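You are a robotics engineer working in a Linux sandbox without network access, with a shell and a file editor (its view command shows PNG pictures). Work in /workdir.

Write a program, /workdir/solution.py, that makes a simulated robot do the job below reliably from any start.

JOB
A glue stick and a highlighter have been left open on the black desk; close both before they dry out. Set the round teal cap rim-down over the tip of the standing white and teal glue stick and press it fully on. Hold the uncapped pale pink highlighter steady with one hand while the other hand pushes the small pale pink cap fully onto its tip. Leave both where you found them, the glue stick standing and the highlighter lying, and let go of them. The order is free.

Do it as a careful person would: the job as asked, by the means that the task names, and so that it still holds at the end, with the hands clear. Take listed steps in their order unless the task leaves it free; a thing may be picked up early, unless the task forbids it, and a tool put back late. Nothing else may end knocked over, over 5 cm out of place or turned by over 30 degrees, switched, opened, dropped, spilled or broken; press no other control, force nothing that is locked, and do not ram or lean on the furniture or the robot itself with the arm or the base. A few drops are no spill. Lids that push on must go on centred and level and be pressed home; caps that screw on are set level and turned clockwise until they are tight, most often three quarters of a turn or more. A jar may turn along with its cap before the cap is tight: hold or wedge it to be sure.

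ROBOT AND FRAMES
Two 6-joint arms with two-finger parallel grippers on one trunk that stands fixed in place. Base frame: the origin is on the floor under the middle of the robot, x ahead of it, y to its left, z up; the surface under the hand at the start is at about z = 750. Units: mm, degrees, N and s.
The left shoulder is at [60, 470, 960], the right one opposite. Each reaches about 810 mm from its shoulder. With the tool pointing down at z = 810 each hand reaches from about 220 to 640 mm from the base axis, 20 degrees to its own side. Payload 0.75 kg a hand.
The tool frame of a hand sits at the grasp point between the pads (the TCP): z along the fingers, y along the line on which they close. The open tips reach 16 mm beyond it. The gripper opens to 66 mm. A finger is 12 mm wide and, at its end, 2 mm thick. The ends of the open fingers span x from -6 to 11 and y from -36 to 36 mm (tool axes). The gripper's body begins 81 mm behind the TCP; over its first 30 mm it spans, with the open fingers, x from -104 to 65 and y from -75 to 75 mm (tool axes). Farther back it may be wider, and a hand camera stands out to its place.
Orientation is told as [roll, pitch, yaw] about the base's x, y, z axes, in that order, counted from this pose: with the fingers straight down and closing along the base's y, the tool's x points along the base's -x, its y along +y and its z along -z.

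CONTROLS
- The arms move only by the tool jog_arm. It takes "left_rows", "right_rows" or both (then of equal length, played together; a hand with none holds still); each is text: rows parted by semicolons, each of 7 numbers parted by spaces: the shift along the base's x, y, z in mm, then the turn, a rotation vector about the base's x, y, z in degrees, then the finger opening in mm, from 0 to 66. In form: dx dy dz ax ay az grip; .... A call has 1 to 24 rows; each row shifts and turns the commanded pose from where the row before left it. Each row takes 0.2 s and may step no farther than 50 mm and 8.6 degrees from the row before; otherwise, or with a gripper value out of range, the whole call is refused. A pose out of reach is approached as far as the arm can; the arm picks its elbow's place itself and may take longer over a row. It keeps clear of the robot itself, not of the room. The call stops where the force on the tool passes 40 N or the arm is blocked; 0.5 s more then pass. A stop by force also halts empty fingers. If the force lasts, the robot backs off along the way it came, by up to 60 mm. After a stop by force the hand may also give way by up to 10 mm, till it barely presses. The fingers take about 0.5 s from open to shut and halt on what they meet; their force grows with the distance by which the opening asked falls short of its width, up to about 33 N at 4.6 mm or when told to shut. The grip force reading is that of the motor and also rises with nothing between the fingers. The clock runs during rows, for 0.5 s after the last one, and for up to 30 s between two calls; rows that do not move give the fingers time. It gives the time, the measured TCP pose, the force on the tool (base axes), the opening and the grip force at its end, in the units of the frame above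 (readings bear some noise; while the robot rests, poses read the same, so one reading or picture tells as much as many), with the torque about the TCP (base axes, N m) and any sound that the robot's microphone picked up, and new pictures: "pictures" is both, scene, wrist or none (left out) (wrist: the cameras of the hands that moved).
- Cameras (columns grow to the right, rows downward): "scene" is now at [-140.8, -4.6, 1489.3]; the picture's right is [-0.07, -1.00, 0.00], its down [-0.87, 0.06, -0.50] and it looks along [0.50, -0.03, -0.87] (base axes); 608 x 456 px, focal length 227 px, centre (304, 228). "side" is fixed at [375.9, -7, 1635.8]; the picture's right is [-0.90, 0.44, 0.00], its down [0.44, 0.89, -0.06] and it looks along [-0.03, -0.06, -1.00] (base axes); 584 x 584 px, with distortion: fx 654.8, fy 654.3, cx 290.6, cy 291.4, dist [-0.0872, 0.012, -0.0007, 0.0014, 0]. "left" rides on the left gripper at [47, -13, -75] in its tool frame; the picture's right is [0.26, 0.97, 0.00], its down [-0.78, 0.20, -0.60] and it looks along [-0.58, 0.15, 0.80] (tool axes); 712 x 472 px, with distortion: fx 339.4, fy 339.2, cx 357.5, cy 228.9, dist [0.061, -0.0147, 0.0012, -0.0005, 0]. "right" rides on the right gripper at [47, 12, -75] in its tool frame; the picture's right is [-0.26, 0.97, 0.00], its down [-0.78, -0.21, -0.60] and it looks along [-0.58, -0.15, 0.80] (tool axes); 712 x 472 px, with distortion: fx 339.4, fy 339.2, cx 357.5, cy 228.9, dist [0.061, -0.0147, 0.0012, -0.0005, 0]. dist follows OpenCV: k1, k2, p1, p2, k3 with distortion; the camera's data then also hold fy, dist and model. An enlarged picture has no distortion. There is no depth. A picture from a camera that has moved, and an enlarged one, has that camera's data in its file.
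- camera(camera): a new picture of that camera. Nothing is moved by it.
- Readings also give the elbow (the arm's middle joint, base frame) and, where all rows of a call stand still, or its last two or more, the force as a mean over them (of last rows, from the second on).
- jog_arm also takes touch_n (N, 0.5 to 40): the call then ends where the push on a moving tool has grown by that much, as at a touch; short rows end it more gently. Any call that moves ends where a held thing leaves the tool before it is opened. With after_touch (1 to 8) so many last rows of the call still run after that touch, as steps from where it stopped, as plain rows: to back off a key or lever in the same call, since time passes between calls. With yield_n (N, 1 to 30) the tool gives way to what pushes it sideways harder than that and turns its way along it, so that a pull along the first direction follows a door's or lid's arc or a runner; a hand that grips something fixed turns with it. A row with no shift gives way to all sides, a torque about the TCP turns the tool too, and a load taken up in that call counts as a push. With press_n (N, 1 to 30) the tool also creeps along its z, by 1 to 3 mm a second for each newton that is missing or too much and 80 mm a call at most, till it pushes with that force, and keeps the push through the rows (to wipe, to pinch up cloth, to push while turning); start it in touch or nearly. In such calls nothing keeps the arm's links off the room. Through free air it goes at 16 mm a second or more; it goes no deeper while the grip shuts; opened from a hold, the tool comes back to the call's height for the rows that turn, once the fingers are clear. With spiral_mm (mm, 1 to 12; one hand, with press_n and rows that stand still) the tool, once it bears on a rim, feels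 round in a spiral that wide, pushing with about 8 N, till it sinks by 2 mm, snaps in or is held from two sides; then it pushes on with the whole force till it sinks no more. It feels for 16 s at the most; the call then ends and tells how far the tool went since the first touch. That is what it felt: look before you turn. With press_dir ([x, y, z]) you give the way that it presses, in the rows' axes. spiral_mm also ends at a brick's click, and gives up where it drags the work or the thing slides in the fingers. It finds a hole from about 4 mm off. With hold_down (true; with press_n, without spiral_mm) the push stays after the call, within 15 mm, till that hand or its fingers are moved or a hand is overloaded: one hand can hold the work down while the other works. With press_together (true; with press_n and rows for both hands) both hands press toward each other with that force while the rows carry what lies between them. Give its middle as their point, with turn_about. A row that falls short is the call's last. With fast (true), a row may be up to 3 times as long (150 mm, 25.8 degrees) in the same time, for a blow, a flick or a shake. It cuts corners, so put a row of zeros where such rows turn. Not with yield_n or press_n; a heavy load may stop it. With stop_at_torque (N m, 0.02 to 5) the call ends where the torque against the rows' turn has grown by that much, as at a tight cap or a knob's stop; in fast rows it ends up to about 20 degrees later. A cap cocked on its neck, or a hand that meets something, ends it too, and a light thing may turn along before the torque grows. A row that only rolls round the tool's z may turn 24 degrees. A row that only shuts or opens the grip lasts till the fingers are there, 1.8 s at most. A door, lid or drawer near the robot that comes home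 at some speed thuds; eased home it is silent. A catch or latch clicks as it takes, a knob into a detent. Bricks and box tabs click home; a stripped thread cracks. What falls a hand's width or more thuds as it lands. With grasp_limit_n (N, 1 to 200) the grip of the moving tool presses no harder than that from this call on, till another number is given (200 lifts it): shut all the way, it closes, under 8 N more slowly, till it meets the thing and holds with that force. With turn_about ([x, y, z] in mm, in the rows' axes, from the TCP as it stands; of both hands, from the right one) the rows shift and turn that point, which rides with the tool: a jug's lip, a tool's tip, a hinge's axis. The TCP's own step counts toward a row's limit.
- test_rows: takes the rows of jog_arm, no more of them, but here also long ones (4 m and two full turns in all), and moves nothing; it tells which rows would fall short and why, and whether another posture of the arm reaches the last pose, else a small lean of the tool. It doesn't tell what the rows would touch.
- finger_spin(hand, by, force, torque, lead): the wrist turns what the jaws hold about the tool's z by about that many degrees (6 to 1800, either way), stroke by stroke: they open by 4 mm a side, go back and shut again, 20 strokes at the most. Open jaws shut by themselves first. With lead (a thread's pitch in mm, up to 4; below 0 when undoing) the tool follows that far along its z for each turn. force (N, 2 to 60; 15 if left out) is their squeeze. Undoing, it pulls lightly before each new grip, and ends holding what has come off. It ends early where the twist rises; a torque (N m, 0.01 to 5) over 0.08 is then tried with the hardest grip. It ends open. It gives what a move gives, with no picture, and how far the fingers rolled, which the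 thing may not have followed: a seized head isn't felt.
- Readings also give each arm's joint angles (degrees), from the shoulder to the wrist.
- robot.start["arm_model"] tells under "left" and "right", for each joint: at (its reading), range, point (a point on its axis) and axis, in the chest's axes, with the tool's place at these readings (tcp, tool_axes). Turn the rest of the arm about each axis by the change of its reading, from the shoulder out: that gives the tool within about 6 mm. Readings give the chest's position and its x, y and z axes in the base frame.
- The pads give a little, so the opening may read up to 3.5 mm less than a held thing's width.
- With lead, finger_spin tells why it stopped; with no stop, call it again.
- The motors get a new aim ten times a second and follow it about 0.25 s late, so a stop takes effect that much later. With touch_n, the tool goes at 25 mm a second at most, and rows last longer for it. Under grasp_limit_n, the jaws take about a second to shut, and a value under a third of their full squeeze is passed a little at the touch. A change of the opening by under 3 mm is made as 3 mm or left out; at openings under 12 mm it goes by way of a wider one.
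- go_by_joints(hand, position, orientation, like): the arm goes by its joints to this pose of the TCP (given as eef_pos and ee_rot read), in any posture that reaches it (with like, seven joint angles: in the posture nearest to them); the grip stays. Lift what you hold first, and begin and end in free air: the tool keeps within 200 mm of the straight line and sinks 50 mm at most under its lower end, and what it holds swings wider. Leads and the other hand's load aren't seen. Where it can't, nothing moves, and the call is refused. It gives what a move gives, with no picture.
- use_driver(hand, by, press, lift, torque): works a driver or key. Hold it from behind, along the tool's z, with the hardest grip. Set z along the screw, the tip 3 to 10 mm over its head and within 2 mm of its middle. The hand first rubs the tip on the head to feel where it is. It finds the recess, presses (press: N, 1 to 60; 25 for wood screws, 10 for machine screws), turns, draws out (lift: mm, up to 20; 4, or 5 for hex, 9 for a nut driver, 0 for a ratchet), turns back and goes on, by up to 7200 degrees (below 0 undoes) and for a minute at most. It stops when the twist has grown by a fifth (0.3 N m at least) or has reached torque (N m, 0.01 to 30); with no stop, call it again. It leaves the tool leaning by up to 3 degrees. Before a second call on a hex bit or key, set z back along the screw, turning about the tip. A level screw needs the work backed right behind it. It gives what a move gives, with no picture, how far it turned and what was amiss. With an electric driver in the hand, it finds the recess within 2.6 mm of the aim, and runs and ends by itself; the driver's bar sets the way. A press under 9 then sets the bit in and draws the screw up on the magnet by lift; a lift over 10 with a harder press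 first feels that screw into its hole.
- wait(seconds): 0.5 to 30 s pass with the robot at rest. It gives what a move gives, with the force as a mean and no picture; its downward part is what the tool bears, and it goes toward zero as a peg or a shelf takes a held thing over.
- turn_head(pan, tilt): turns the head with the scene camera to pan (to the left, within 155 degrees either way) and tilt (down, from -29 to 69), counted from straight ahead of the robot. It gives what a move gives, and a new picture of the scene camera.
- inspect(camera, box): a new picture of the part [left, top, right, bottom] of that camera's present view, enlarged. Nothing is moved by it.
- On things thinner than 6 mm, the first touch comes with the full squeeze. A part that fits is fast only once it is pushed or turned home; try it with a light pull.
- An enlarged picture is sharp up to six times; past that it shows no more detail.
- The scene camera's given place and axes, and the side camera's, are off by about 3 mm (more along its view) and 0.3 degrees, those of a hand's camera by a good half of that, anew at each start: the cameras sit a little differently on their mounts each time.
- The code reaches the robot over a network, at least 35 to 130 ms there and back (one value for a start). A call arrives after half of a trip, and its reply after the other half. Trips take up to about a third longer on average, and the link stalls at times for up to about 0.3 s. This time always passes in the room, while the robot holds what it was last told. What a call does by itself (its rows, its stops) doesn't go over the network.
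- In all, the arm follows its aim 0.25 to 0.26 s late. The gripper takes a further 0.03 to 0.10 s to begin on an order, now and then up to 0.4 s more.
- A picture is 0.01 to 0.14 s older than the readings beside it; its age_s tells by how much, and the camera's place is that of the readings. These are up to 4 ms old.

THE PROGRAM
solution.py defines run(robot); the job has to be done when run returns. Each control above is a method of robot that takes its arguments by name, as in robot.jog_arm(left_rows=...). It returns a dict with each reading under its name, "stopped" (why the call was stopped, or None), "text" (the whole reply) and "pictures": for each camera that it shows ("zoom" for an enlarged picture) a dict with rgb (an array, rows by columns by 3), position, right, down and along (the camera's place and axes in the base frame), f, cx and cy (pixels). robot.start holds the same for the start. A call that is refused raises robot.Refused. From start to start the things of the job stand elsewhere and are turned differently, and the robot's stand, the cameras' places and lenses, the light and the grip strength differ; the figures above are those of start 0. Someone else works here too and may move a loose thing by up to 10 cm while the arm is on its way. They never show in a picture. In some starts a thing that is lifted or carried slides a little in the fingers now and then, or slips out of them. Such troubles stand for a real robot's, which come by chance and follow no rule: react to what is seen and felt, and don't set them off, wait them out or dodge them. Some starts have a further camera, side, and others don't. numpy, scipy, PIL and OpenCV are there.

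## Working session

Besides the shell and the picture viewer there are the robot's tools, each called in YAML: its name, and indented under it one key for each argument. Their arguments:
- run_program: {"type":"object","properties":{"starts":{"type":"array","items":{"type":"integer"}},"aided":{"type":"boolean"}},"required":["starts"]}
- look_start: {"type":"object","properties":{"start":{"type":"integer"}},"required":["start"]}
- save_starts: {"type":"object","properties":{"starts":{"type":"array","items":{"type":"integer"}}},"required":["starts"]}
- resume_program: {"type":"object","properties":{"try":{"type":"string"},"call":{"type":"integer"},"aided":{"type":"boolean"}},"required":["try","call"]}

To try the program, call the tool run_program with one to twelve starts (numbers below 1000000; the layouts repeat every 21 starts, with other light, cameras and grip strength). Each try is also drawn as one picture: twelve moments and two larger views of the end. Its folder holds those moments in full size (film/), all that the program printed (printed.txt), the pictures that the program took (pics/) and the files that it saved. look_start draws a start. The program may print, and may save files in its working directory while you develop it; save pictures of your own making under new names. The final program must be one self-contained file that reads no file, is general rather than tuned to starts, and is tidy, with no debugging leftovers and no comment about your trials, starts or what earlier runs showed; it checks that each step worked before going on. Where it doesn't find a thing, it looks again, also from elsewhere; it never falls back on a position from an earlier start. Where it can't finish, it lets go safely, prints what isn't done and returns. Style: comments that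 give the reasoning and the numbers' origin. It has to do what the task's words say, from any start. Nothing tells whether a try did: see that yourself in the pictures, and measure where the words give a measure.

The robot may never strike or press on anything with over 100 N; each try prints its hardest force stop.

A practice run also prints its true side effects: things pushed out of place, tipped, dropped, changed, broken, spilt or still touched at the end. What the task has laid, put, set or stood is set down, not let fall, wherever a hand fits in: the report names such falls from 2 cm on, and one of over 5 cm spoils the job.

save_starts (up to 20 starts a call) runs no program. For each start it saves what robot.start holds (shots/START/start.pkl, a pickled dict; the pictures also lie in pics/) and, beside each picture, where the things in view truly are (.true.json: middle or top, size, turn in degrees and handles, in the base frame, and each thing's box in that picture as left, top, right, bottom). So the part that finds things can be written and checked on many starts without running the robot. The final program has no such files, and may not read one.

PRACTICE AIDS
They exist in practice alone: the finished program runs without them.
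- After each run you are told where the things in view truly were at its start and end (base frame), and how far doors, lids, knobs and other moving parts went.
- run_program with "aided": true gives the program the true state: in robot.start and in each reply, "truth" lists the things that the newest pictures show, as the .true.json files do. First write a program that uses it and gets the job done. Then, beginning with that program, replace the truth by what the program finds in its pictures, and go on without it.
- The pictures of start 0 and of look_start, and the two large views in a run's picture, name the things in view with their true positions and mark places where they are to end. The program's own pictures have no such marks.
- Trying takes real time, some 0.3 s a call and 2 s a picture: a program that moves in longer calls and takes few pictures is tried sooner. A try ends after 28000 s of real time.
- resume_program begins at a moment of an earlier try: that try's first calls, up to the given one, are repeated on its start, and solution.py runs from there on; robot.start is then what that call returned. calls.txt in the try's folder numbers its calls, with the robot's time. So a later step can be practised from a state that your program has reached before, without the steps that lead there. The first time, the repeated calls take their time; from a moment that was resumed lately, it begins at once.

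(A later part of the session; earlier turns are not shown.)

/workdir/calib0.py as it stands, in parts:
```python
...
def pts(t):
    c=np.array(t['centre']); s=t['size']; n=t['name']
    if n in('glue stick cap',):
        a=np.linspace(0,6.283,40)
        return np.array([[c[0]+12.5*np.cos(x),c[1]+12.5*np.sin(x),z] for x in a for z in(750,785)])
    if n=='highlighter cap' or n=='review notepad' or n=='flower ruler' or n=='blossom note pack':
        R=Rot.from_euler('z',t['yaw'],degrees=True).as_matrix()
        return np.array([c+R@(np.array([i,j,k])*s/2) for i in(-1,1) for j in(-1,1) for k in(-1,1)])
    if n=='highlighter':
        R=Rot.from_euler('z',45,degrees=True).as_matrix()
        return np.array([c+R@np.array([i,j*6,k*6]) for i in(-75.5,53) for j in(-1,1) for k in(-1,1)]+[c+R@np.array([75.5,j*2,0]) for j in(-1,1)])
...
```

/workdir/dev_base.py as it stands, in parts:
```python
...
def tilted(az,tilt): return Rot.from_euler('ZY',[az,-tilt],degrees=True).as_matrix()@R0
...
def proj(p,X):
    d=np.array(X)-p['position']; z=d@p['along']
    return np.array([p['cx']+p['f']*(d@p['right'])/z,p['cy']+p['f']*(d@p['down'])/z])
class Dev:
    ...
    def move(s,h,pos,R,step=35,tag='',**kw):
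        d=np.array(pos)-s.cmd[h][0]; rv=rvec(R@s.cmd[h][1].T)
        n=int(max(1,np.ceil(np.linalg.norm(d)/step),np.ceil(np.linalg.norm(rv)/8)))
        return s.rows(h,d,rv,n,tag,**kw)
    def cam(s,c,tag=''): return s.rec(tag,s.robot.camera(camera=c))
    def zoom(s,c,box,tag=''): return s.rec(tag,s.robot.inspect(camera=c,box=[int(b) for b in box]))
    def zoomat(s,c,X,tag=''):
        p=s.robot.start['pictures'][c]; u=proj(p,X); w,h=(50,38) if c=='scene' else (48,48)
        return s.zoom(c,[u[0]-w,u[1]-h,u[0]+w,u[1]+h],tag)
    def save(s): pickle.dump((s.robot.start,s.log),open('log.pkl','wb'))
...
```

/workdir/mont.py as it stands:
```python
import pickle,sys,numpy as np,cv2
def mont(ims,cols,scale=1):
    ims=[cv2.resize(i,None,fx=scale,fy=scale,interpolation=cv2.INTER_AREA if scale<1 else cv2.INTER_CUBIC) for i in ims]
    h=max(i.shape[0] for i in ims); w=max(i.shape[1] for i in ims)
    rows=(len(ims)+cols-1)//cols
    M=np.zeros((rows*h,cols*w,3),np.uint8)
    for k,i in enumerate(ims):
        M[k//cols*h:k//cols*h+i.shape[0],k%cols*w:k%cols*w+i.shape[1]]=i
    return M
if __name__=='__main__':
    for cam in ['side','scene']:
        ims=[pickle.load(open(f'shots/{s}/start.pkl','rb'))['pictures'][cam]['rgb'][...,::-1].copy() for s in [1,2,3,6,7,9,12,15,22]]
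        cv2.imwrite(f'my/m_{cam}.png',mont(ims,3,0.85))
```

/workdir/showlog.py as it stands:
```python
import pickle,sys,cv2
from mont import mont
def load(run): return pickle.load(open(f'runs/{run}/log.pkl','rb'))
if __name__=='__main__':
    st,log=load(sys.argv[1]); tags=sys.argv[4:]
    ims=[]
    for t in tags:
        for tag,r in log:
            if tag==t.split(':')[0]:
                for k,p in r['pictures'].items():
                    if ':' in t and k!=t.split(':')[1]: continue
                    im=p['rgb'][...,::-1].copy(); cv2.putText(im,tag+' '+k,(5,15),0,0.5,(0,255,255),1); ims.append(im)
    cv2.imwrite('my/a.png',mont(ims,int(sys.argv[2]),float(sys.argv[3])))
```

View /workdir/my/a.png

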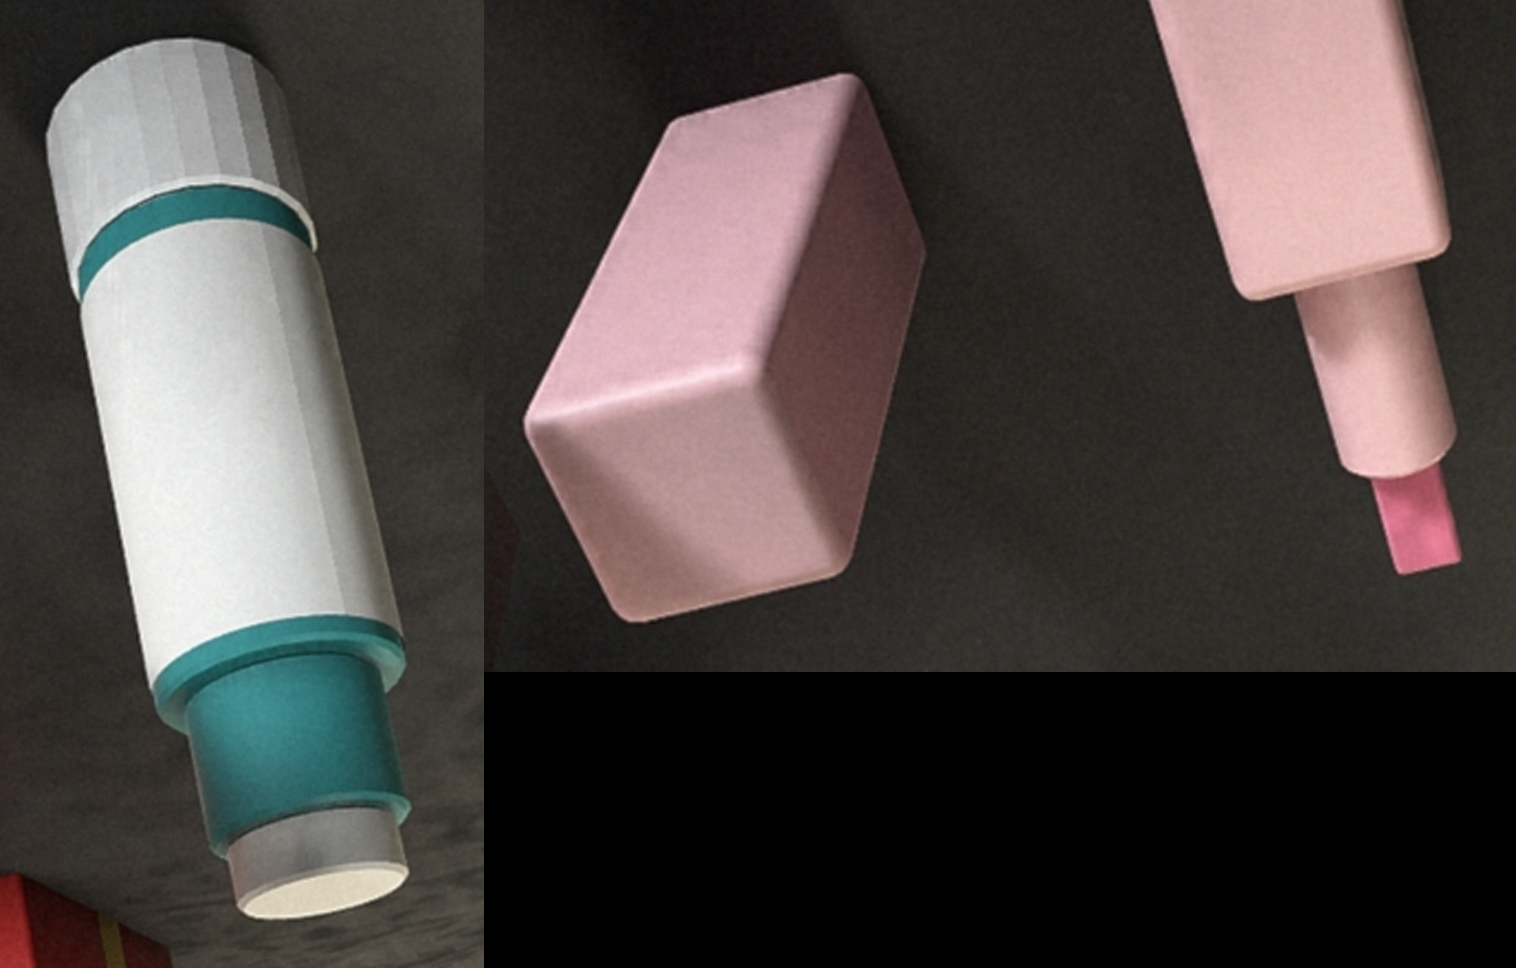

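```bash
cd /workdir; mkdir -p src; cat > src/10_geom.py <<'E'
import itertools

import cv2
import numpy as np
from scipy.ndimage import map_coordinates, uniform_filter1d
from scipy.spatial import ConvexHull
from scipy.spatial.transform import Rotation

UP = np.array([0.0, 0.0, 1.0])
TOOL_DOWN = np.diag([-1.0, 1.0, -1.0])   # the tool's axes at roll, pitch, yaw = 0


# ---------------------------------------------------------------- poses (4 x 4, mm, degrees)

def rot(vector):
    return Rotation.from_rotvec(vector, degrees=True).as_matrix()


def rotvec(matrix):
    return Rotation.from_matrix(matrix).as_rotvec(degrees=True)


def pose(position=(0, 0, 0), axes=np.eye(3)):
    T = np.eye(4)
    T[:3, :3], T[:3, 3] = axes, position
    return T


def inv(T):
    return pose(-T[:3, :3].T @ T[:3, 3], T[:3, :3].T)


def apply(T, points):
    return np.asarray(points, float) @ T[:3, :3].T + T[:3, 3]


def nudge(T, shift=(0, 0, 0), turn=(0, 0, 0), about=None):
    """T turned about a point (its own origin by default) and shifted, in the outer axes."""
    about = T[:3, 3] if about is None else about
    R = rot(turn)
    return pose(R @ (T[:3, 3] - about) + about + shift, R @ T[:3, :3])


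def between(A, B):
    """The shift and the turn that take pose A to pose B."""
    return B[:3, 3] - A[:3, 3], rotvec(B[:3, :3] @ A[:3, :3].T)


def unit(v):
    return np.asarray(v, float) / np.linalg.norm(v)


def swing(a, b):
    """The least turn that takes direction a to direction b."""
    axis = np.cross(a, b)
    size = np.linalg.norm(axis)
    return axis / max(size, 1e-9) * np.degrees(np.arctan2(size, np.dot(a, b)))


def angle(a, b):
    return np.degrees(np.arctan2(np.linalg.norm(np.cross(a, b)), np.dot(a, b)))


def heading(v):
    return np.degrees(np.arctan2(v[1], v[0]))


def leaning(azimuth, tilt):
    """Tool axes with the fingers leaning from straight down toward an azimuth, closing level."""
    return rot([0, 0, azimuth]) @ rot([0, -tilt, 0]) @ TOOL_DOWN
E
cat > vis_dev.py <<'E'
exec(open('/workdir/src/10_geom.py').read())
def rod(d,z0,z1,bevel0=0.0,bevel1=0.0):
    a=np.linspace(0,2*np.pi,72,endpoint=False); r=d/2
    rings=[(r-bevel0,z0),(r,z0+bevel0),(r,z1-bevel1),(r-bevel1,z1)]
    return np.vstack([np.c_[k*np.cos(a),k*np.sin(a),np.full(72,z)] for k,z in rings])
def bar(w,z0,z1,round_,w2=None):
    w2=w if w2 is None else w2
    ball=np.array([unit(v) for v in itertools.product(range(4),repeat=3) if max(v)==3])*round_
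    return np.vstack([(ball+[w/2-round_,w2/2-round_,(z1-z0)/2-round_])*s for s in itertools.product((-1,1),repeat=3)])+[0,0,(z0+z1)/2]
class View:
    def __init__(s,p):
        s.rgb=p['rgb'].astype(np.float32); s.f=p['f']; s.c=np.array([p['cx'],p['cy']])-0.5
        s.T=pose(p['position'],Rotation.from_matrix(np.array([p['right'],p['down'],p['along']]).T).as_matrix())
        if 'dist' in p:
            K=np.array([[p['f'],0,s.c[0]],[0,p['fy'],s.c[1]],[0,0,1]]); K2=K.copy(); K2[1,1]=p['f']
            s.rgb=cv2.undistort(s.rgb,K,np.array(p['dist'],float),None,K2)
        s.h,s.w=s.rgb.shape[:2]
        sm=cv2.GaussianBlur(s.rgb,(0,0),0.8)
        R,G,B=sm[...,0],sm[...,1],sm[...,2]
        teal=np.clip(((np.minimum(G,B)-R)/(np.maximum(G,B)+15)-0.12)/0.15,0,1)
        pink=np.clip(((R-G)/(R+40)-0.04)/0.08,0,1)*np.clip((R-50)/25,0,1)
        white=np.clip((sm.min(2)-70)/50,0,1)*(1-teal)
        s.m=dict(teal=teal,pink=pink,white=white)
    def px(s,P): return P[:,:2]/P[:,2:]*s.f+s.c
def outline(view,parts,C,step):
    """samples: object points, normals, class, sign"""
    eye=inv(C)[2,3]; hulls=[]
    for col,V in parts:
        u=view.px(apply(C,V)); i=cv2.convexHull(u.astype(np.float32),returnPoints=False)[:,0]
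        hulls.append((u[i],V[i]))
    def depth(k,U):
        u=hulls[k][0]; e=np.roll(u,-1,0)-u; l=np.linalg.norm(e,axis=1); ok=l>1e-3
        n=np.c_[e[:,1],-e[:,0]][ok]/l[ok,None]
        return -((U@n.T)-(u[ok]*n).sum(1)).max(1)
    away=[max(V[:,2].min()-eye,eye-V[:,2].max(),0) for _,V in parts]
    out=[]
    for k,(col,_) in enumerate(parts):
        u,V=hulls[k]; u=np.vstack([u,u[:1]]); V=np.vstack([V,V[:1]])
        e=np.diff(u,axis=0); l=np.linalg.norm(e,axis=1); cum=np.r_[0,np.cumsum(l)]
        t=np.arange(step/2,cum[-1],step); i=np.searchsorted(cum,t)-1; w=((t-cum[i])/l[i])[:,None]
        X=V[i]*(1-w)+V[i+1]*w; U=view.px(apply(C,X)); n=np.c_[e[i,1],-e[i,0]]/l[i,None]
        keep=np.ones(len(U),bool); outer=np.full(len(U),'',object)
        for j in sorted(range(len(parts)),key=lambda j:-away[j]):
            if j==k: continue
            if away[j]<away[k]: keep&=(depth(j,U)<-1.5)&(depth(j,U+3*n)<0)
            else: outer[depth(j,U+2*n)>0]=parts[j][0]
        for a in np.flatnonzero(keep&(outer!=col)):
            out.append((X[a],n[a],'teal' if outer[a]=='teal' else col,-1 if outer[a]=='teal' else 1,k,t[a]/cum[-1]))
    return out
def edges(view,S,C,reach):
    X=np.array([s[0] for s in S]); n=np.array([s[1] for s in S]); U=view.px(apply(C,X))
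    s=np.arange(-reach-5,reach+5.1,1.0); tg=np.c_[-n[:,1],n[:,0]]
    P=U[:,None,None]+s[None,:,None,None]*n[:,None,None]+np.array([-1.5,0,1.5])[None,None,:,None]*tg[:,None,None]
    inside=(P.min((1,2))>=0).all(1)&(P.max((1,2))<[view.w-1,view.h-1]).all(1)
    def grab(im): return map_coordinates(im,[P[...,1],P[...,0]],order=1).mean(2)
    M=np.zeros(P.shape[:2])
    for c in set(x[2] for x in S):
        k=np.array([x[2]==c for x in S]); M[k]=grab(view.m[c])[k]
    M*=np.array([x[3] for x in S])[:,None]
    box=uniform_filter1d(M,3,axis=1); score=np.roll(box,2,1)-np.roll(box,-2,1)
    score[:,:5]=score[:,-5:]=0
    best=np.argmax(score*np.exp(-0.5*(s/(1.2*reach))**2),1); r=np.arange(len(S))
    col=np.stack([grab(view.rgb[...,c]) for c in range(3)],-1)
    d=col[r,best-3]-col[r,best+3]; d/=np.linalg.norm(d,axis=1)[:,None]+1e-6
    g=-np.gradient((col*d[:,None]).sum(-1),axis=1)
    win=best[:,None]+np.arange(-3,4); gw=g[r[:,None],win]; gw=np.clip(gw-0.4*gw.max(1)[:,None],0,None)
    off=(gw*s[win]).sum(1)/(gw.sum(1)+1e-9)
    return X,n,U+off[:,None]*n,inside,inside&(score[r,best]>0.35)&(gw.max(1)>1)
def slide(view,parts,C,reach):
    sc=min(1,16/max(16,reach/4)); S=outline(view,parts,C,4)
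    U=view.px(apply(C,np.array([s[0] for s in S]))); n=np.array([s[1] for s in S]); w=max(2,1.2*view.f/C[2,3])
    g=np.arange(-reach,reach+1,max(1,w/1.5)); D=np.stack(np.meshgrid(g,g),-1).reshape(-1,2); tot=np.zeros(len(D))
    for c in set(x[2] for x in S):
        k=np.array([x[2]==c for x in S]); sg=np.array([x[3] for x in S])[k]; im=cv2.GaussianBlur(view.m[c],(0,0),w/1.5)
        for side in (1,-1):
            P=(U[k]-side*w*n[k])[None]+D[:,None]; tot+=side*(map_coordinates(im,[P[...,1],P[...,0]],order=0)*sg).sum(1)
    d=D[np.argmax(tot)]; c=C[:3,3]; u=view.px(c[None])[0]+d
    return pose(axes=rot(swing(c,np.r_[(u-view.c)/view.f,1])))@C
def fit(view,parts,C0,sig=(10,4),reach=0):
    C=slide(view,parts,C0,reach) if reach else C0; C0=C
    for mm in (2.5,2.5,1.5,1,0.6,0.4,0.4):
        rc=int(max(3,mm*view.f/C[2,3])); S=outline(view,parts,C,5); X,n,U,ins,ok=edges(view,S,C,rc)
        X,n,U=X[ok],n[ok],U[ok]
        for it in range(6):
            def res(C): return ((view.px(apply(C,X))-U)*n).sum(1)
            r=res(C); J=np.stack([(res(nudge(C,e[:3],e[3:]))-r)/1e-3 for e in np.eye(6)*1e-3],1)
            w=1/(1+(r/max(0.7,rc/3))**2)**2; Pw=np.diag(1/np.repeat(sig,3)**2.)
            d=-np.linalg.solve(J.T@(J*w[:,None])+Pw,J.T@(w*r)+Pw@np.r_[between(C0,C)])
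            C=nudge(C,d[:3],d[3:])
    return C,dict(r=r,U=U,n=n,X=X,frac=(abs(r)<1).sum()/ins.sum(),S=[s for s,o in zip(S,ok) if o],cov=np.linalg.inv(J.T@(J*w[:,None])+Pw))
def draw(view,parts,C,info=None,im=None):
    im=np.ascontiguousarray(view.rgb[...,::-1]).astype(np.uint8) if im is None else im
    for u in view.px(apply(C,np.array([s[0] for s in outline(view,parts,C,5)]))): cv2.circle(im,tuple(int(v) for v in u*16),8,(0,255,255),-1,cv2.LINE_AA,4)
    if info:
        for u,r in zip(info['U'],info['r']): cv2.circle(im,tuple(int(v) for v in u*16),8,(0,0,255) if abs(r)>1 else (0,255,0),-1,cv2.LINE_AA,4)
    return im
D0=dict(kd=24,kh=13,rd=22.5,rh=16,bd=24,bh=60,sh=62.5,sb=0.7,nd=19.5,nh=75,nb=0.5,gd=16,gh=82,gb=0.6,
  cd=25,ch=35,cb=1.0,cb0=0.2, pw=12,ph=36,pr=1.0, hw=12,hl=129,hr=1.0,ed=7.5,el=14,eb=0.4,iw=4,iw2=4,il=22)
def models(d):
    return {'glue stick':[('white',rod(d['kd'],0,d['kh'],0.3,0.3)),('teal',rod(d['rd'],d['kh'],d['rh'])),('white',rod(d['bd'],d['rh'],d['bh'])),('teal',rod(d['bd'],d['bh'],d['sh'],0,d['sb'])),('teal',rod(d['nd'],d['sh'],d['nh'],0,d['nb'])),('white',rod(d['gd'],d['nh'],d['gh'],0,d['gb']))],
     'glue stick cap':[('teal',rod(d['cd'],0,d['ch'],d['cb0'],d['cb']))],
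     'highlighter cap':[('pink',bar(d['pw'],0,d['ph'],d['pr']))],
     'highlighter':[('pink',bar(d['hw'],-d['hl'],0,d['hr'])),('pink',rod(d['ed'],0,d['el'],0,d['eb'])),('pink',bar(d['iw'],d['el'],d['il'],0.3,d['iw2']))]}
def true_pose(t):
    c=np.array(t['centre'])
    if t['name']=='highlighter':
        R=rot([0,0,t['yaw']+90])@rot([0,90,0]); return pose(c+R[:,2]*53.5,R)
    return pose([c[0],c[1],750],rot([0,0,t['yaw']]))
E
cat > exp.py <<'E'
def run(robot):
    D=Dev(robot); T=D.T
    D.show=lambda h,tag='':None
    def shot(h,X,size,tag):
        r=D.cam(h,tag+'_w'); p=r['pictures'][h]; u=proj(p,X); d=np.linalg.norm(X-p['position']); hh=size/2*339/d+25
        hh=min(hh,235); u=np.clip(u,[hh*1.5,hh],[712-hh*1.5,472-hh])
        D.zoom(h,[u[0]-hh*1.5,u[1]-hh,u[0]+hh*1.5,u[1]+hh],tag)
    try:
        D.move('left',[300,300,1000],tilted(0,0))
        g=np.array(T['glue stick']['centre']); k=np.array(T['glue stick cap']['centre']); c=np.array(T['highlighter cap']['centre']); hl=np.array(T['highlighter']['centre'])
        D.zoomat('scene',g+[-50,-10,0],'sc')
        D.move('right',g+[-60,-60,140],tilted(42,35))
        for i,(az,tl,off) in enumerate([(42,35,[0,0,65]),(42,55,[-20,-20,50]),(70,40,[-10,-25,60]),(42,20,[0,0,75])]):
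            D.move('right',g+off,tilted(az,tl)); shot('right',g+[0,0,15],60,'g%d'%i)
        for i,(az,tl,off) in enumerate([(45,0,[0,0,90]),(45,0,[-21,21,35]),(45,30,[-21,21,35]),(90,30,[-15,-10,40]),(0,30,[-15,10,45]),(45,10,[-50,-10,110])]):
            D.move('right',c+off,tilted(az,tl)); shot('right',c+[-8,15,-5] if i<5 else hl,40 if i<5 else 140,'h%d'%i)
        D.move('right',[300,-330,1000],tilted(0,0))
        D.move('left',k+[-60,60,140],tilted(-45,35))
        for i,(az,tl,off) in enumerate([(-45,35,[-20,20,50]),(-45,50,[-20,20,25]),(-45,25,[-10,10,40])]):
            D.move('left',k+off,tilted(az,tl)); shot('left',k,40,'k%d'%i)
    finally: D.save()
E
cat dev_base.py exp.py > solution.py
```

```text
(no output)
```

run_program:
  starts: [0]
  aided: true

```text
start 0: the program ran to its end; ended at 29 s after 44 calls; force stops 0; side effects: none; picture: runs/006_start0/film.png
truly, at the start (base frame, mm): glue stick middle [494.0, -74.0, 791.0], turned 92.0 degrees; highlighter middle [364.0, -116.0, 756.0], turned -45.0 degrees; glue stick cap middle [523.0, 42.0, 767.0], turned -135.0 degrees; highlighter cap middle [417.0, -106.0, 768.0], turned -135.0 degrees; review notepad middle [478.0, -340.0, 752.0], turned -134.0 degrees; bead bracelet middle [556.0, -236.0, 755.0], turned -135.0 degrees; chilli sticker sheet middle [402.0, -430.0, 750.0], its own corners [[381.0, -324.0, 750.0], [295.0, -413.0, 751.0], [424.0, -537.0, 750.0], [510.0, -448.0, 750.0]], 100% lying open; flower ruler middle [548.0, -302.0, 751.0], turned -134.0 degrees
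truly, at the end (base frame, mm): glue stick middle [494.0, -74.0, 791.0], turned 92.0 degrees; highlighter middle [364.0, -116.0, 756.0], turned -45.0 degrees; glue stick cap middle [523.0, 42.0, 767.0], turned -135.0 degrees; highlighter cap middle [417.0, -106.0, 768.0], turned -135.0 degrees; blossom note pack middle [662.0, -140.0, 751.0], turned -135.0 degrees; torn sticker middle [719.0, -51.0, 750.0], turned -123.0 degrees; reading sticker middle [610.0, -194.0, 750.0], turned -135.0 degrees; chilli sticker sheet middle [402.0, -430.0, 750.0], its own corners [[381.0, -324.0, 750.0], [295.0, -413.0, 751.0], [424.0, -537.0, 750.0], [510.0, -448.0, 750.0]], 100% lying open; tube cap middle [387.0, -492.0, 764.0], turned 42.0 degrees; bead bracelet middle [556.0, -236.0, 755.0], turned -135.0 degrees; eye patch sachet middle [307.0, -498.0, 754.0], turned -130.0 degrees; review notepad middle [478.0, -340.0, 752.0], turned -134.0 degrees; coffee sticker middle [705.0, -181.0, 751.0], turned -135.0 degrees; library card sticker middle [648.0, -239.0, 750.0], turned -135.0 degrees; hand cream tube middle [424.0, -534.0, 760.0], turned 42.0 degrees; box lid middle [834.0, 7.0, 847.0], turned -135.0 degrees
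truly, parts that move: tweezer arm turns from 0 (shut) to 3 (open) degrees: -0 at the start, -0 to -0 on the way, -0 at the end
```

```bash
cd /workdir; cat > t1.py <<'E'
from vis_dev import *
from showlog import load
from mont import mont
import time
np.set_printoptions(precision=2,suppress=True,linewidth=170)
st,log=load('006_start0'); L=dict(log); T={t['name']:t for t in st['truth']}
M=models(D0); ims=[]; fits=[]
for tag in ['sc']+['g%d'%i for i in range(4)]+['h%d'%i for i in range(6)]+['k%d'%i for i in range(3)]:
    v=View(L[tag]['pictures']['zoom']); im=None
    for n in {'s':list(M),'g':['glue stick'],'h':['highlighter','highlighter cap'],'k':['glue stick cap']}[tag[0]]:
        C0=inv(v.T)@true_pose(T[n]); t=time.time()
        try: C,info=fit(v,M[n],C0,reach=int(v.f*0.12) if tag!='sc' else 15)
        except Exception as e: print(tag,n,e); continue
        W=v.T@C; print(tag,n,*between(true_pose(T[n]),W),'frac %.2f rms %.2f t %.2f'%(info['frac'],np.median(abs(info['r'])),time.time()-t))
        im=draw(v,M[n],C,info,im); fits.append((tag,n,C,info['frac']))
    if im is not None: ims.append(im)
import pickle; pickle.dump(fits,open('my/fits.pkl','wb'))
cv2.imwrite('my/a.png',mont(ims,4,0.6))
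E
python3 t1.py
```

```text
sc glue stick [ 1.11 -0.02  5.49] [-0.32  0.1  -0.11] frac 0.65 rms 0.36 t 0.05
sc glue stick cap [ 2.62 -0.35  5.21] [ 0.04 -1.75 -0.17] frac 0.97 rms 0.15 t 0.02
sc highlighter cap [ 2.58 -0.02  5.51] [-0.49 -1.03 -0.55] frac 1.00 rms 0.23 t 0.02
sc highlighter [ 5.48 -1.18  1.7 ] [-1.09 -0.09 -0.51] frac 0.70 rms 0.06 t 0.04
g0 glue stick [-5.1  -2.99  3.22] [-2.69  4.57  6.32] frac 0.55 rms 0.64 t 0.17
g1 glue stick [6.45 4.52 4.67] [ 1.08 -1.73 -1.64] frac 0.48 rms 0.21 t 0.16
g2 glue stick [-10.78  -3.45  -0.65] [-1.79  1.86  8.53] frac 0.72 rms 0.39 t 0.18
g3 glue stick [-13.54  -9.93  -3.72] [-4.9   5.51 -3.4 ] frac 0.70 rms 0.48 t 0.17
h0 highlighter [ -8.41  -3.67 -10.46] [-3.56 -4.08  0.11] frac 0.85 rms 0.18 t 0.32
h0 highlighter cap [-9.45 -6.69 -1.93] [-0.88  1.25  0.59] frac 0.99 rms 0.19 t 0.07
h1 highlighter [ -5.28  -2.86 -11.13] [-3.36 -4.1   0.26] frac 0.96 rms 0.17 t 0.28
h1 highlighter cap [-7.27 -5.45 -3.06] [-0.81  1.09  0.56] frac 0.98 rms 0.11 t 0.07
h2 highlighter Unable to allocate 8.31 GiB for an array with shape (27191228, 41) and data type float64
h2 highlighter cap [-5.59 -4.47 -4.31] [-0.7   0.54  0.53] frac 0.98 rms 0.17 t 0.08
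h3 highlighter [-8.96  0.3  -1.28] [0.67 1.97 1.52] frac 0.86 rms 0.09 t 0.29
h3 highlighter cap [-8.38  1.07 -1.89] [-0.01  0.92  1.05] frac 0.93 rms 0.08 t 0.08
h4 highlighter [-5.54 -6.01 -5.34] [-2.65  2.01  0.61] frac 0.92 rms 0.11 t 0.83
h4 highlighter cap [-5.51 -5.7  -4.81] [-0.76  0.31  0.51] frac 0.93 rms 0.22 t 0.08
h5 highlighter [-10.38  -0.19  -4.36] [-1.77  0.5   1.25] frac 0.98 rms 0.06 t 0.12
h5 highlighter cap [-10.22  -0.9   -3.01] [-0.28  1.16  0.82] frac 1.00 rms 0.07 t 0.04
k0 glue stick cap [ 4.92  9.4  -8.4 ] [-1.96  4.99  7.62] frac 0.99 rms 0.31 t 0.10
k1 glue stick cap [ 4.75  2.15 -7.36] [-2.8   6.61  9.02] frac 0.69 rms 0.83 t 0.09
k2 glue stick cap [ 2.31  8.68 -4.88] [-1.41  4.53 -4.4 ] frac 1.00 rms 0.24 t 0.09
```

View /workdir/my/a.png

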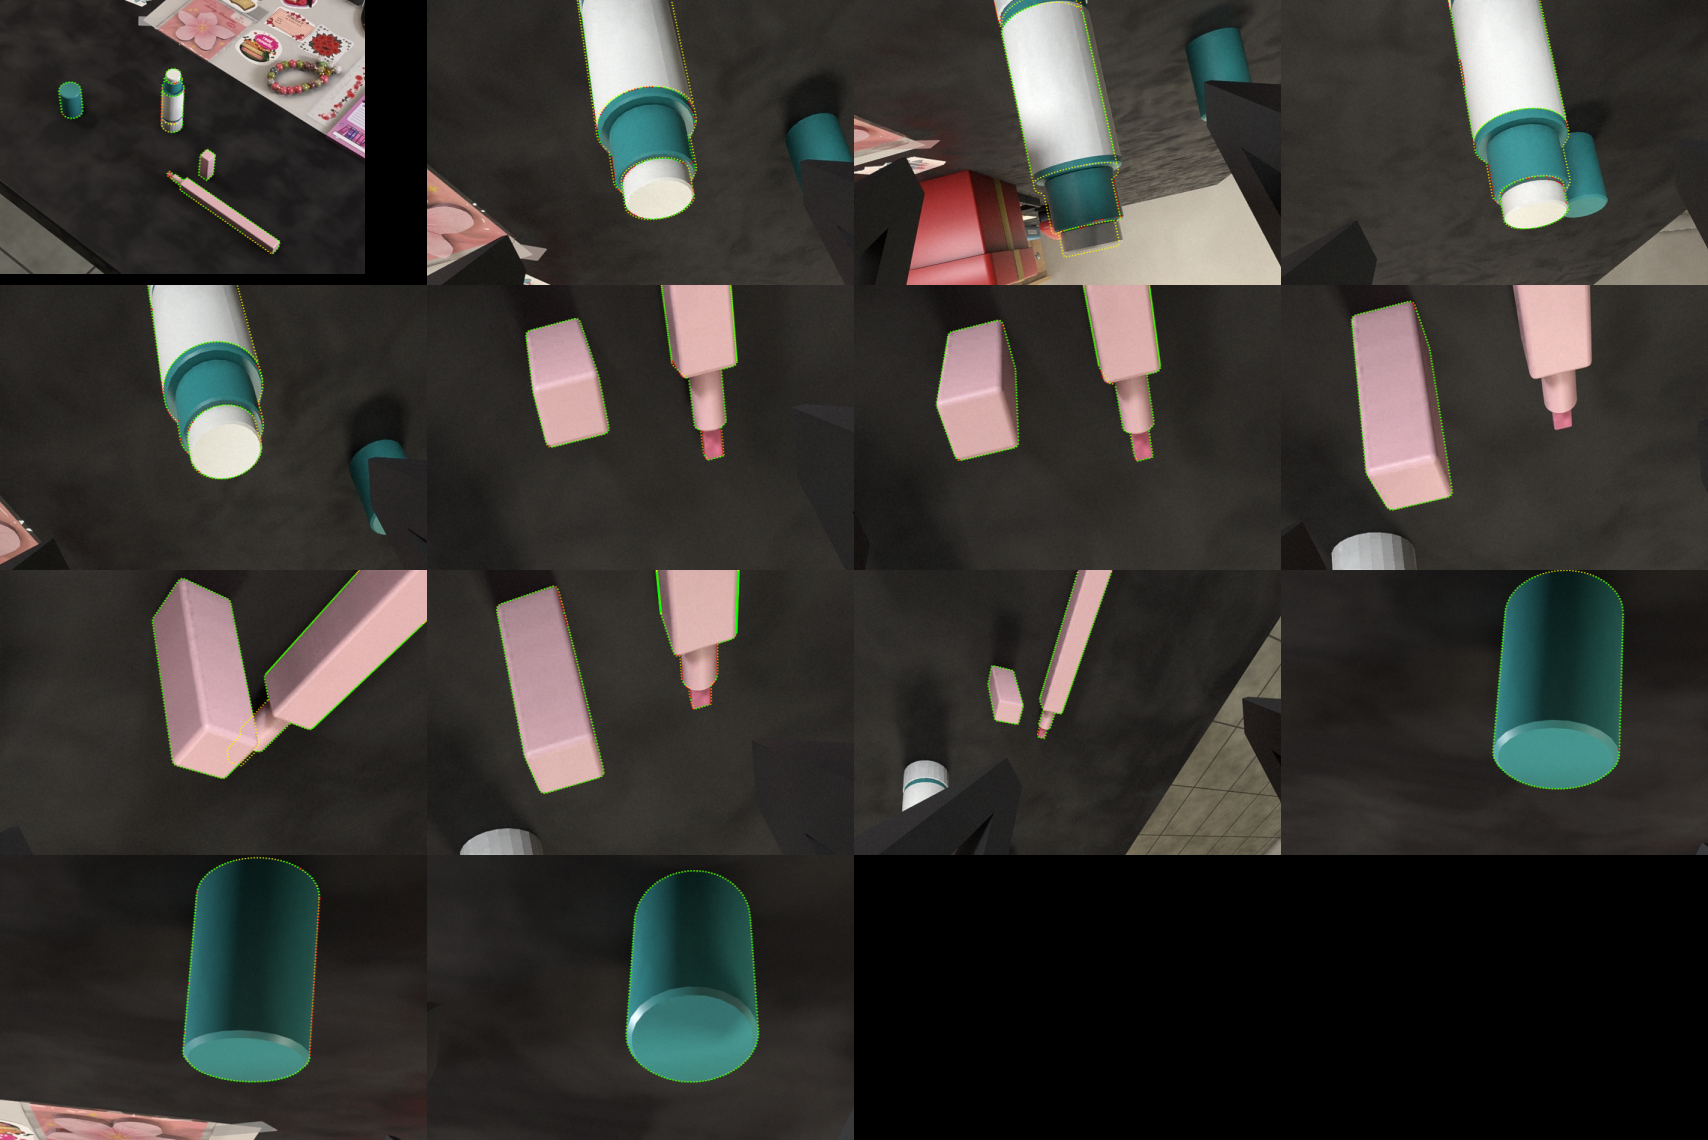

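```bash
cd /workdir; python3 - <<'E'
s=open('vis_dev.py').read()
s=s.replace("""        u=view.px(apply(C,V)); i=cv2.convexHull(u.astype(np.float32),returnPoints=False)[:,0]
        hulls.append((u[i],V[i]))""","""        V=V.copy(); V[:,2]+=np.clip(20-apply(C,V)[:,2],0,None)/(C[2,2] if abs(C[2,2])>0.05 else 1)
        u=view.px(apply(C,V)); i=cv2.convexHull(u.astype(np.float32),returnPoints=False)[:,0]
        hulls.append((u[i],V[i],i))""")
s=s.replace("u,V=hulls[k]; u=","u,V,ix=hulls[k]; ix=np.r_[ix,ix[0]]; u=")
s=s.replace("w=((t-cum[i])/l[i])[:,None]\n","w=((t-cum[i])/l[i])[:,None]\n        z=apply(C,V)[:,2:]; w=w*z[i]/(w*z[i]+(1-w)*z[i+1])\n")
s=s.replace("keep=np.ones(len(U),bool);","keep=((U>-60)&(U<[view.w+60,view.h+60])).all(1);")
s=s.replace("k,t[a]/cum[-1]))","k,(ix[i[a]],ix[i[a]+1],w[a,0])))")
open('vis_dev.py','w').write(s)
E
cat > t2.py <<'E'
from vis_dev import *
from showlog import load
from mont import mont
from scipy.optimize import least_squares
import pickle
np.set_printoptions(precision=2,suppress=True,linewidth=170)
st,log=load('006_start0'); L=dict(log); T={t['name']:t for t in st['truth']}
st,log=load('004_start0'); L.update({k:v for k,v in log if k in('gluez','tipz')})
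sets={'glue stick':(['gluez','g0','g1','g2','g3'],'kh rd rh bd bh sh sb nd nh nb gd gh gb'),
 'glue stick cap':(['k0','k1','k2'],'ch cb cb0'),'highlighter cap':(['h0','h1','h2','h3','h4','tipz'],'ph pr'),
 'highlighter':(['h0','h1','h2','h4','h5','tipz'],'hr ed el eb iw iw2 il')}
d=dict(D0); d.update(bd=23,rd=22.5,nd=18.5,gd=15); ims=[]
for n,(tags,keys) in sets.items():
    keys=keys.split(); V=[View(L[t]['pictures']['zoom']) for t in tags]; Cs=[None]*len(V)
    for rnd in range(5):
        M=models(d)[n]; I=[]
        for k,v in enumerate(V):
            C0=inv(v.T)@true_pose(T[n])
            Cs[k],info=fit(v,M,C0,reach=int(v.f*.12)) if rnd<3 else fit(v,M,Cs[k])
            S=outline(v,M,Cs[k],5); X,nn,U,ins,ok=edges(v,S,Cs[k],[8,6,4,3,3][rnd]); S=[s for s,o in zip(S,ok) if o]
            I.append((np.array([s[4] for s in S]),np.array([s[5] for s in S]),nn[ok],U[ok],X[ok]))
        def Xof(dd,pk,iw):
            M=models(dd)[n]; X=np.zeros((len(pk),3))
            for j,(_,Vv) in enumerate(M):
                m=pk==j; X[m]=Vv[iw[m,0].astype(int)]*(1-iw[m,2:])+Vv[iw[m,1].astype(int)]*iw[m,2:]
            return X
        base=[i[4]-Xof(d,i[0],i[1]) for i in I]
        def res(x):
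            dd=dict(d); dd.update({k:d[k]+x[j] for j,k in enumerate(keys)}); out=[x*0.5]
            for k,v in enumerate(V):
                e=x[len(keys)+6*k:][:6]; pk,iw,nn,U,_=I[k]
                out.append(((v.px(apply(nudge(Cs[k],e[:3],e[3:]),Xof(dd,pk,iw)+base[k]))-U)*nn).sum(1))
            return np.concatenate(out)
        o=least_squares(res,np.zeros(len(keys)+6*len(V)),loss='soft_l1',f_scale=0.5,diff_step=None,max_nfev=15)
        d.update({k:d[k]+o.x[j] for j,k in enumerate(keys)})
        for k in range(len(V)): e=o.x[len(keys)+6*k:][:6]; Cs[k]=nudge(Cs[k],e[:3],e[3:])
    print(n,{k:round(float(d[k]),2) for k in keys},np.median(abs(o.fun)))
    M=models(d)[n]
    for k,v in enumerate(V):
        C,info=fit(v,M,Cs[k]); print('  ',tags[k],*between(true_pose(T[n]),v.T@C),round(info['frac'],2))
        if n in('glue stick','highlighter') and k<4: ims.append(draw(v,M,C,info))
pickle.dump(d,open('my/dims.pkl','wb'))
cv2.imwrite('my/a.png',mont(ims,3,0.8))
E
python3 t2.py
```

```text
glue stick {'kh': 17.24, 'rd': 23.18, 'rh': 21.44, 'bd': 23.51, 'bh': -0.71, 'sh': 64.9, 'sb': -0.2, 'nd': 18.95, 'nh': 80.22, 'nb': 1.02, 'gd': 16.06, 'gh': 85.72, 'gb': 0.43} 0.2294106123282696
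   gluez [ 7.68  0.49 -1.51] [ 0.81 -2.13 -1.57] 0.27
   g0 [ 4.26  2.98 -2.46] [ 0.71 -1.58  3.04] 0.51
   g1 [ 0.07  1.02 -1.11] [-2.56  3.33  0.93] 0.22
   g2 [-8.2   1.5  -5.56] [0.39 0.4  3.39] 0.44
   g3 [-8.15 -5.97 -7.48] [-1.27  0.95 -3.05] 0.56
glue stick cap {'ch': 34.55, 'cb': 1.08, 'cb0': 0.07} 0.10474313358670838
   k0 [ 4.47  9.72 -7.75] [-1.36  5.96  6.27] 1.0
   k1 [ 3.93  2.79 -6.41] [-3.04  6.53  3.66] 1.0
   k2 [ 2.09  8.83 -4.38] [-0.88  5.34 -1.15] 1.0
highlighter cap {'ph': 35.76, 'pr': 1.29} 0.11355588717821272
   h0 [-9.66 -6.9  -1.06] [-1.07  1.45  0.63] 1.0
   h1 [-7.77 -5.72 -1.43] [-0.86  1.02  0.52] 0.98
   h2 [-6.37 -5.   -3.33] [-0.85  0.72  0.33] 0.98
   h3 [-8.49 -0.45 -0.35] [0.25 0.91 1.1 ] 0.92
   h4 [-6.16 -6.25 -3.99] [-1.15  0.8   0.34] 0.91
   tipz [ 0.83  3.35 -1.34] [ 1.09 -0.98  0.5 ] 1.0
highlighter {'hr': 1.28, 'ed': 7.04, 'el': 13.89, 'eb': 0.41, 'iw': 1.96, 'iw2': 4.0, 'il': 21.98} 0.07754876143448457
   h0 [-9.64 -7.54 -0.95] [-1.33  1.67  0.69] 1.0
   h1 [-7.55 -6.24 -1.99] [-1.25  1.29  0.53] 1.0
   h2 [-6.15 -5.51 -3.55] [-1.12  0.92  0.32] 1.0
   h4 [-5.97 -6.76 -4.22] [-1.41  0.9   0.26] 1.0
   h5 [-10.74  -2.65  -0.48] [-0.71  0.88  1.07] 1.0
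   tipz [ 1.33  2.75 -2.09] [ 0.86 -0.84  0.44] 0.99
```

View /workdir/my/a.png

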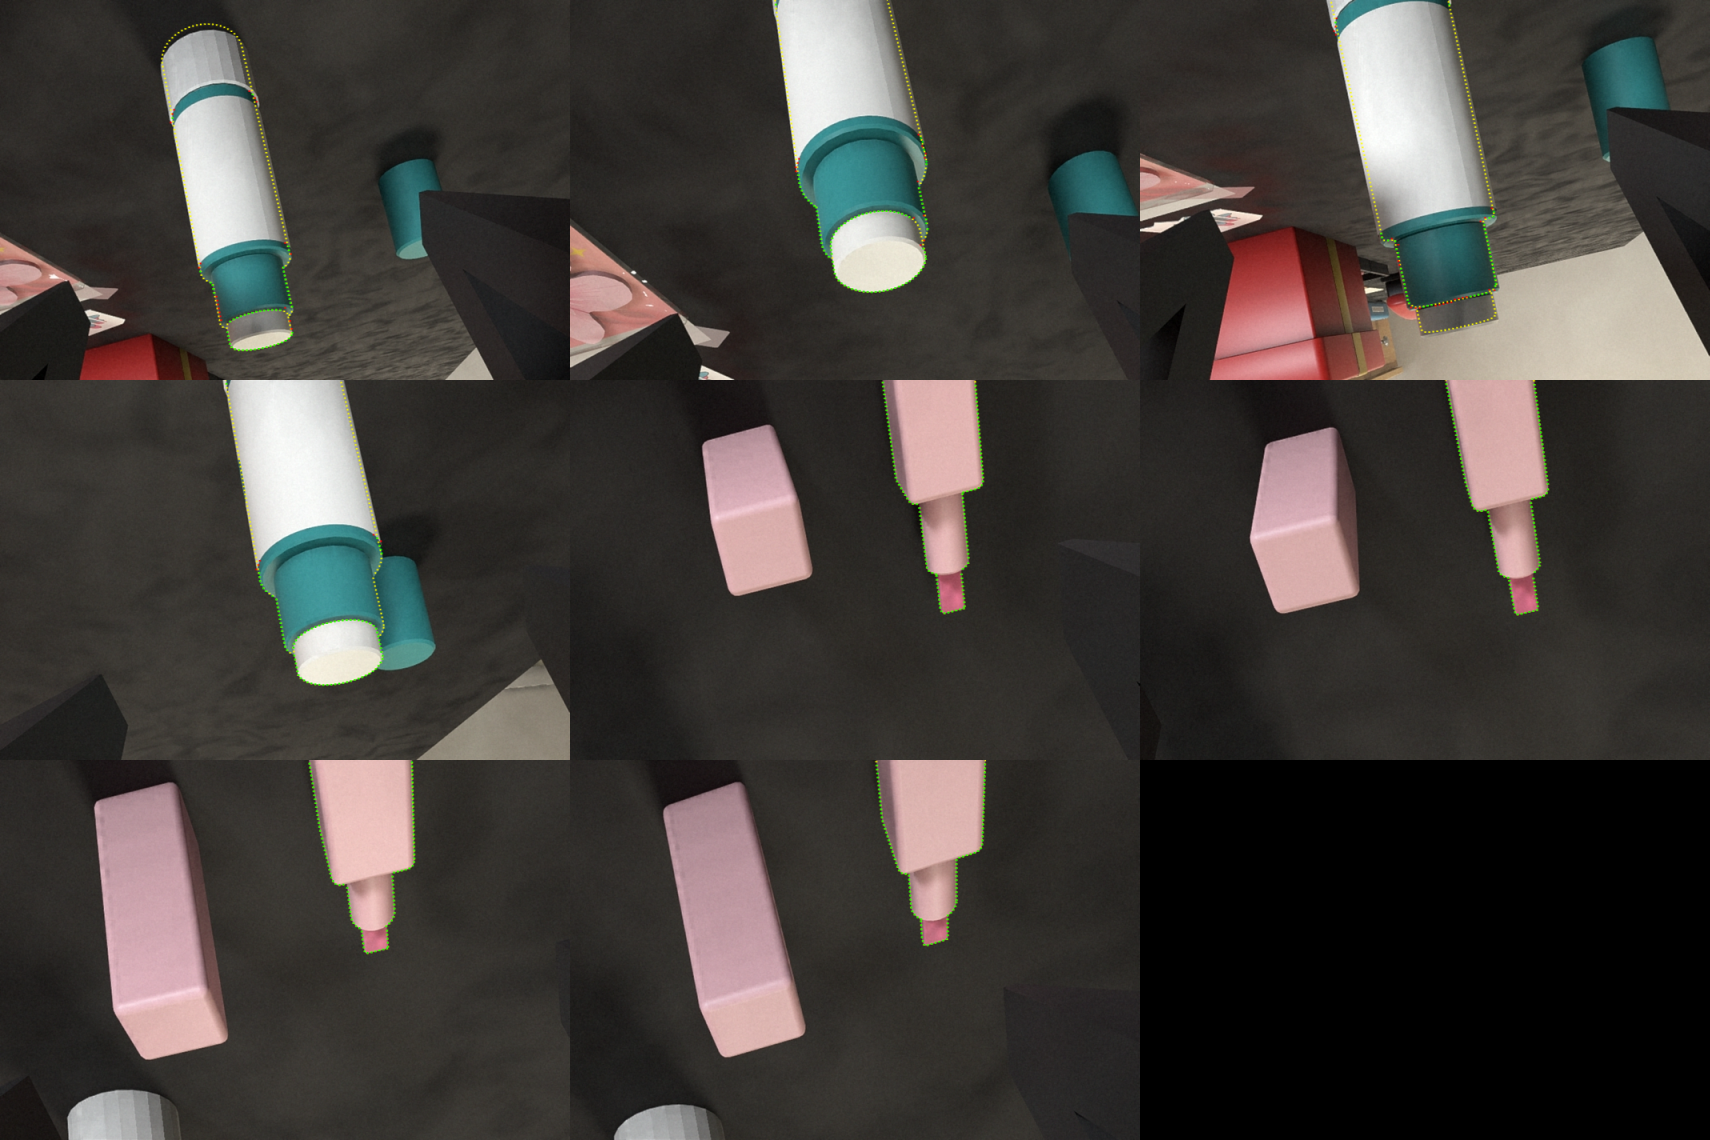

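```bash
cd /workdir; python3 - <<'E'
import cv2,numpy as np
a=[cv2.imread(f'runs/{r}_start0/pics/000_right.png').astype(int) for r in ('004','006')]; print('start picture diff',abs(a[0]-a[1]).mean())
s=open('vis_dev.py').read()
s=s.replace("white=np.clip((sm.min(2)-70)/50,0,1)*(1-teal)","white=np.clip((sm.min(2)-55)/30,0,1)*(1-teal)")
open('vis_dev.py','w').write(s)
s=open('t2.py').read()
s=s.replace("'kh rd rh bd bh sh sb nd nh nb gd gh gb'","'kd kh rd rh bd bh sh sb nd nh nb gd gb'").replace("d.update(bd=23,rd=22.5,nd=18.5,gd=15)","d.update(bd=23,rd=22.5,nd=18.5,gd=15.5,kh=13,rh=17,bh=60,sh=62,nh=76.5)").replace("out=[x*0.5]","out=[x*2,[(dd['kd']-24)*10]]").replace("for n,(tags,keys) in sets.items():","for n,(tags,keys) in list(sets.items())[:1]:").replace("range(5)","range(7)").replace("[8,6,4,3,3]","[10,8,8,6,4,3,3]").replace("rnd<3","rnd<5").replace("k<4","k<5")
open('t2.py','w').write(s)
E
python3 t2.py
```

```text
start picture diff 0.0
glue stick {'kd': 25.12, 'kh': 15.86, 'rd': 23.94, 'rh': 19.78, 'bd': 24.6, 'bh': 60.32, 'sh': 60.52, 'sb': 0.69, 'nd': 18.86, 'nh': 76.31, 'nb': 0.79, 'gd': 16.09, 'gb': 0.58} 0.18564210018869687
   gluez [ 5.16 -0.9   2.53] [ 0.18 -1.16  4.24] 0.82
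   g0 [3.79 2.99 1.2 ] [ 0.67 -1.12 -1.4 ] 0.83
   g1 [1.33 1.82 3.44] [ 0.27 -0.54  1.26] 0.67
   g2 [-8.66  0.87 -1.71] [-0.01  0.76  8.12] 0.81
   g3 [-8.11 -5.43 -3.86] [-1.07  1.07 -4.95] 0.81
```

View /workdir/my/a.png

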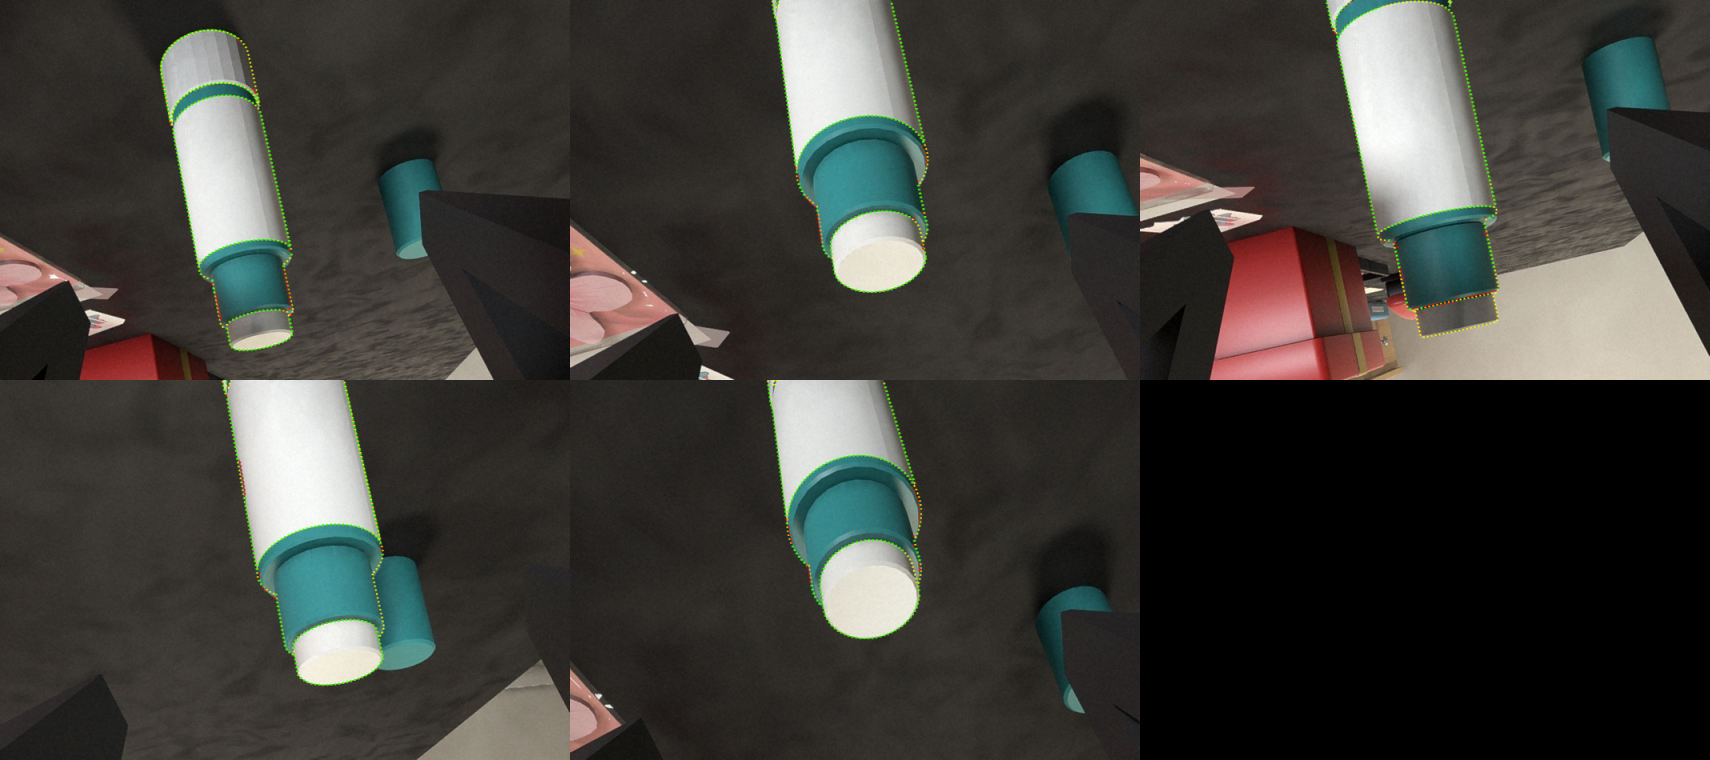

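```bash
cd /workdir; python3 - <<'E'
from showlog import *
import numpy as np
st,log=load('006_start0'); L=dict(log)
a=L['g1']['pictures']['zoom']['rgb'][230:450,270:480,::-1]; b=L['g0']['pictures']['zoom']['rgb'][120:380,260:470,::-1]
M=mont([a,b],2,3.5); cv2.imwrite('my/a.png',(255*(M/255.)**0.7).astype(np.uint8))
E
```

```text
(no output)
```

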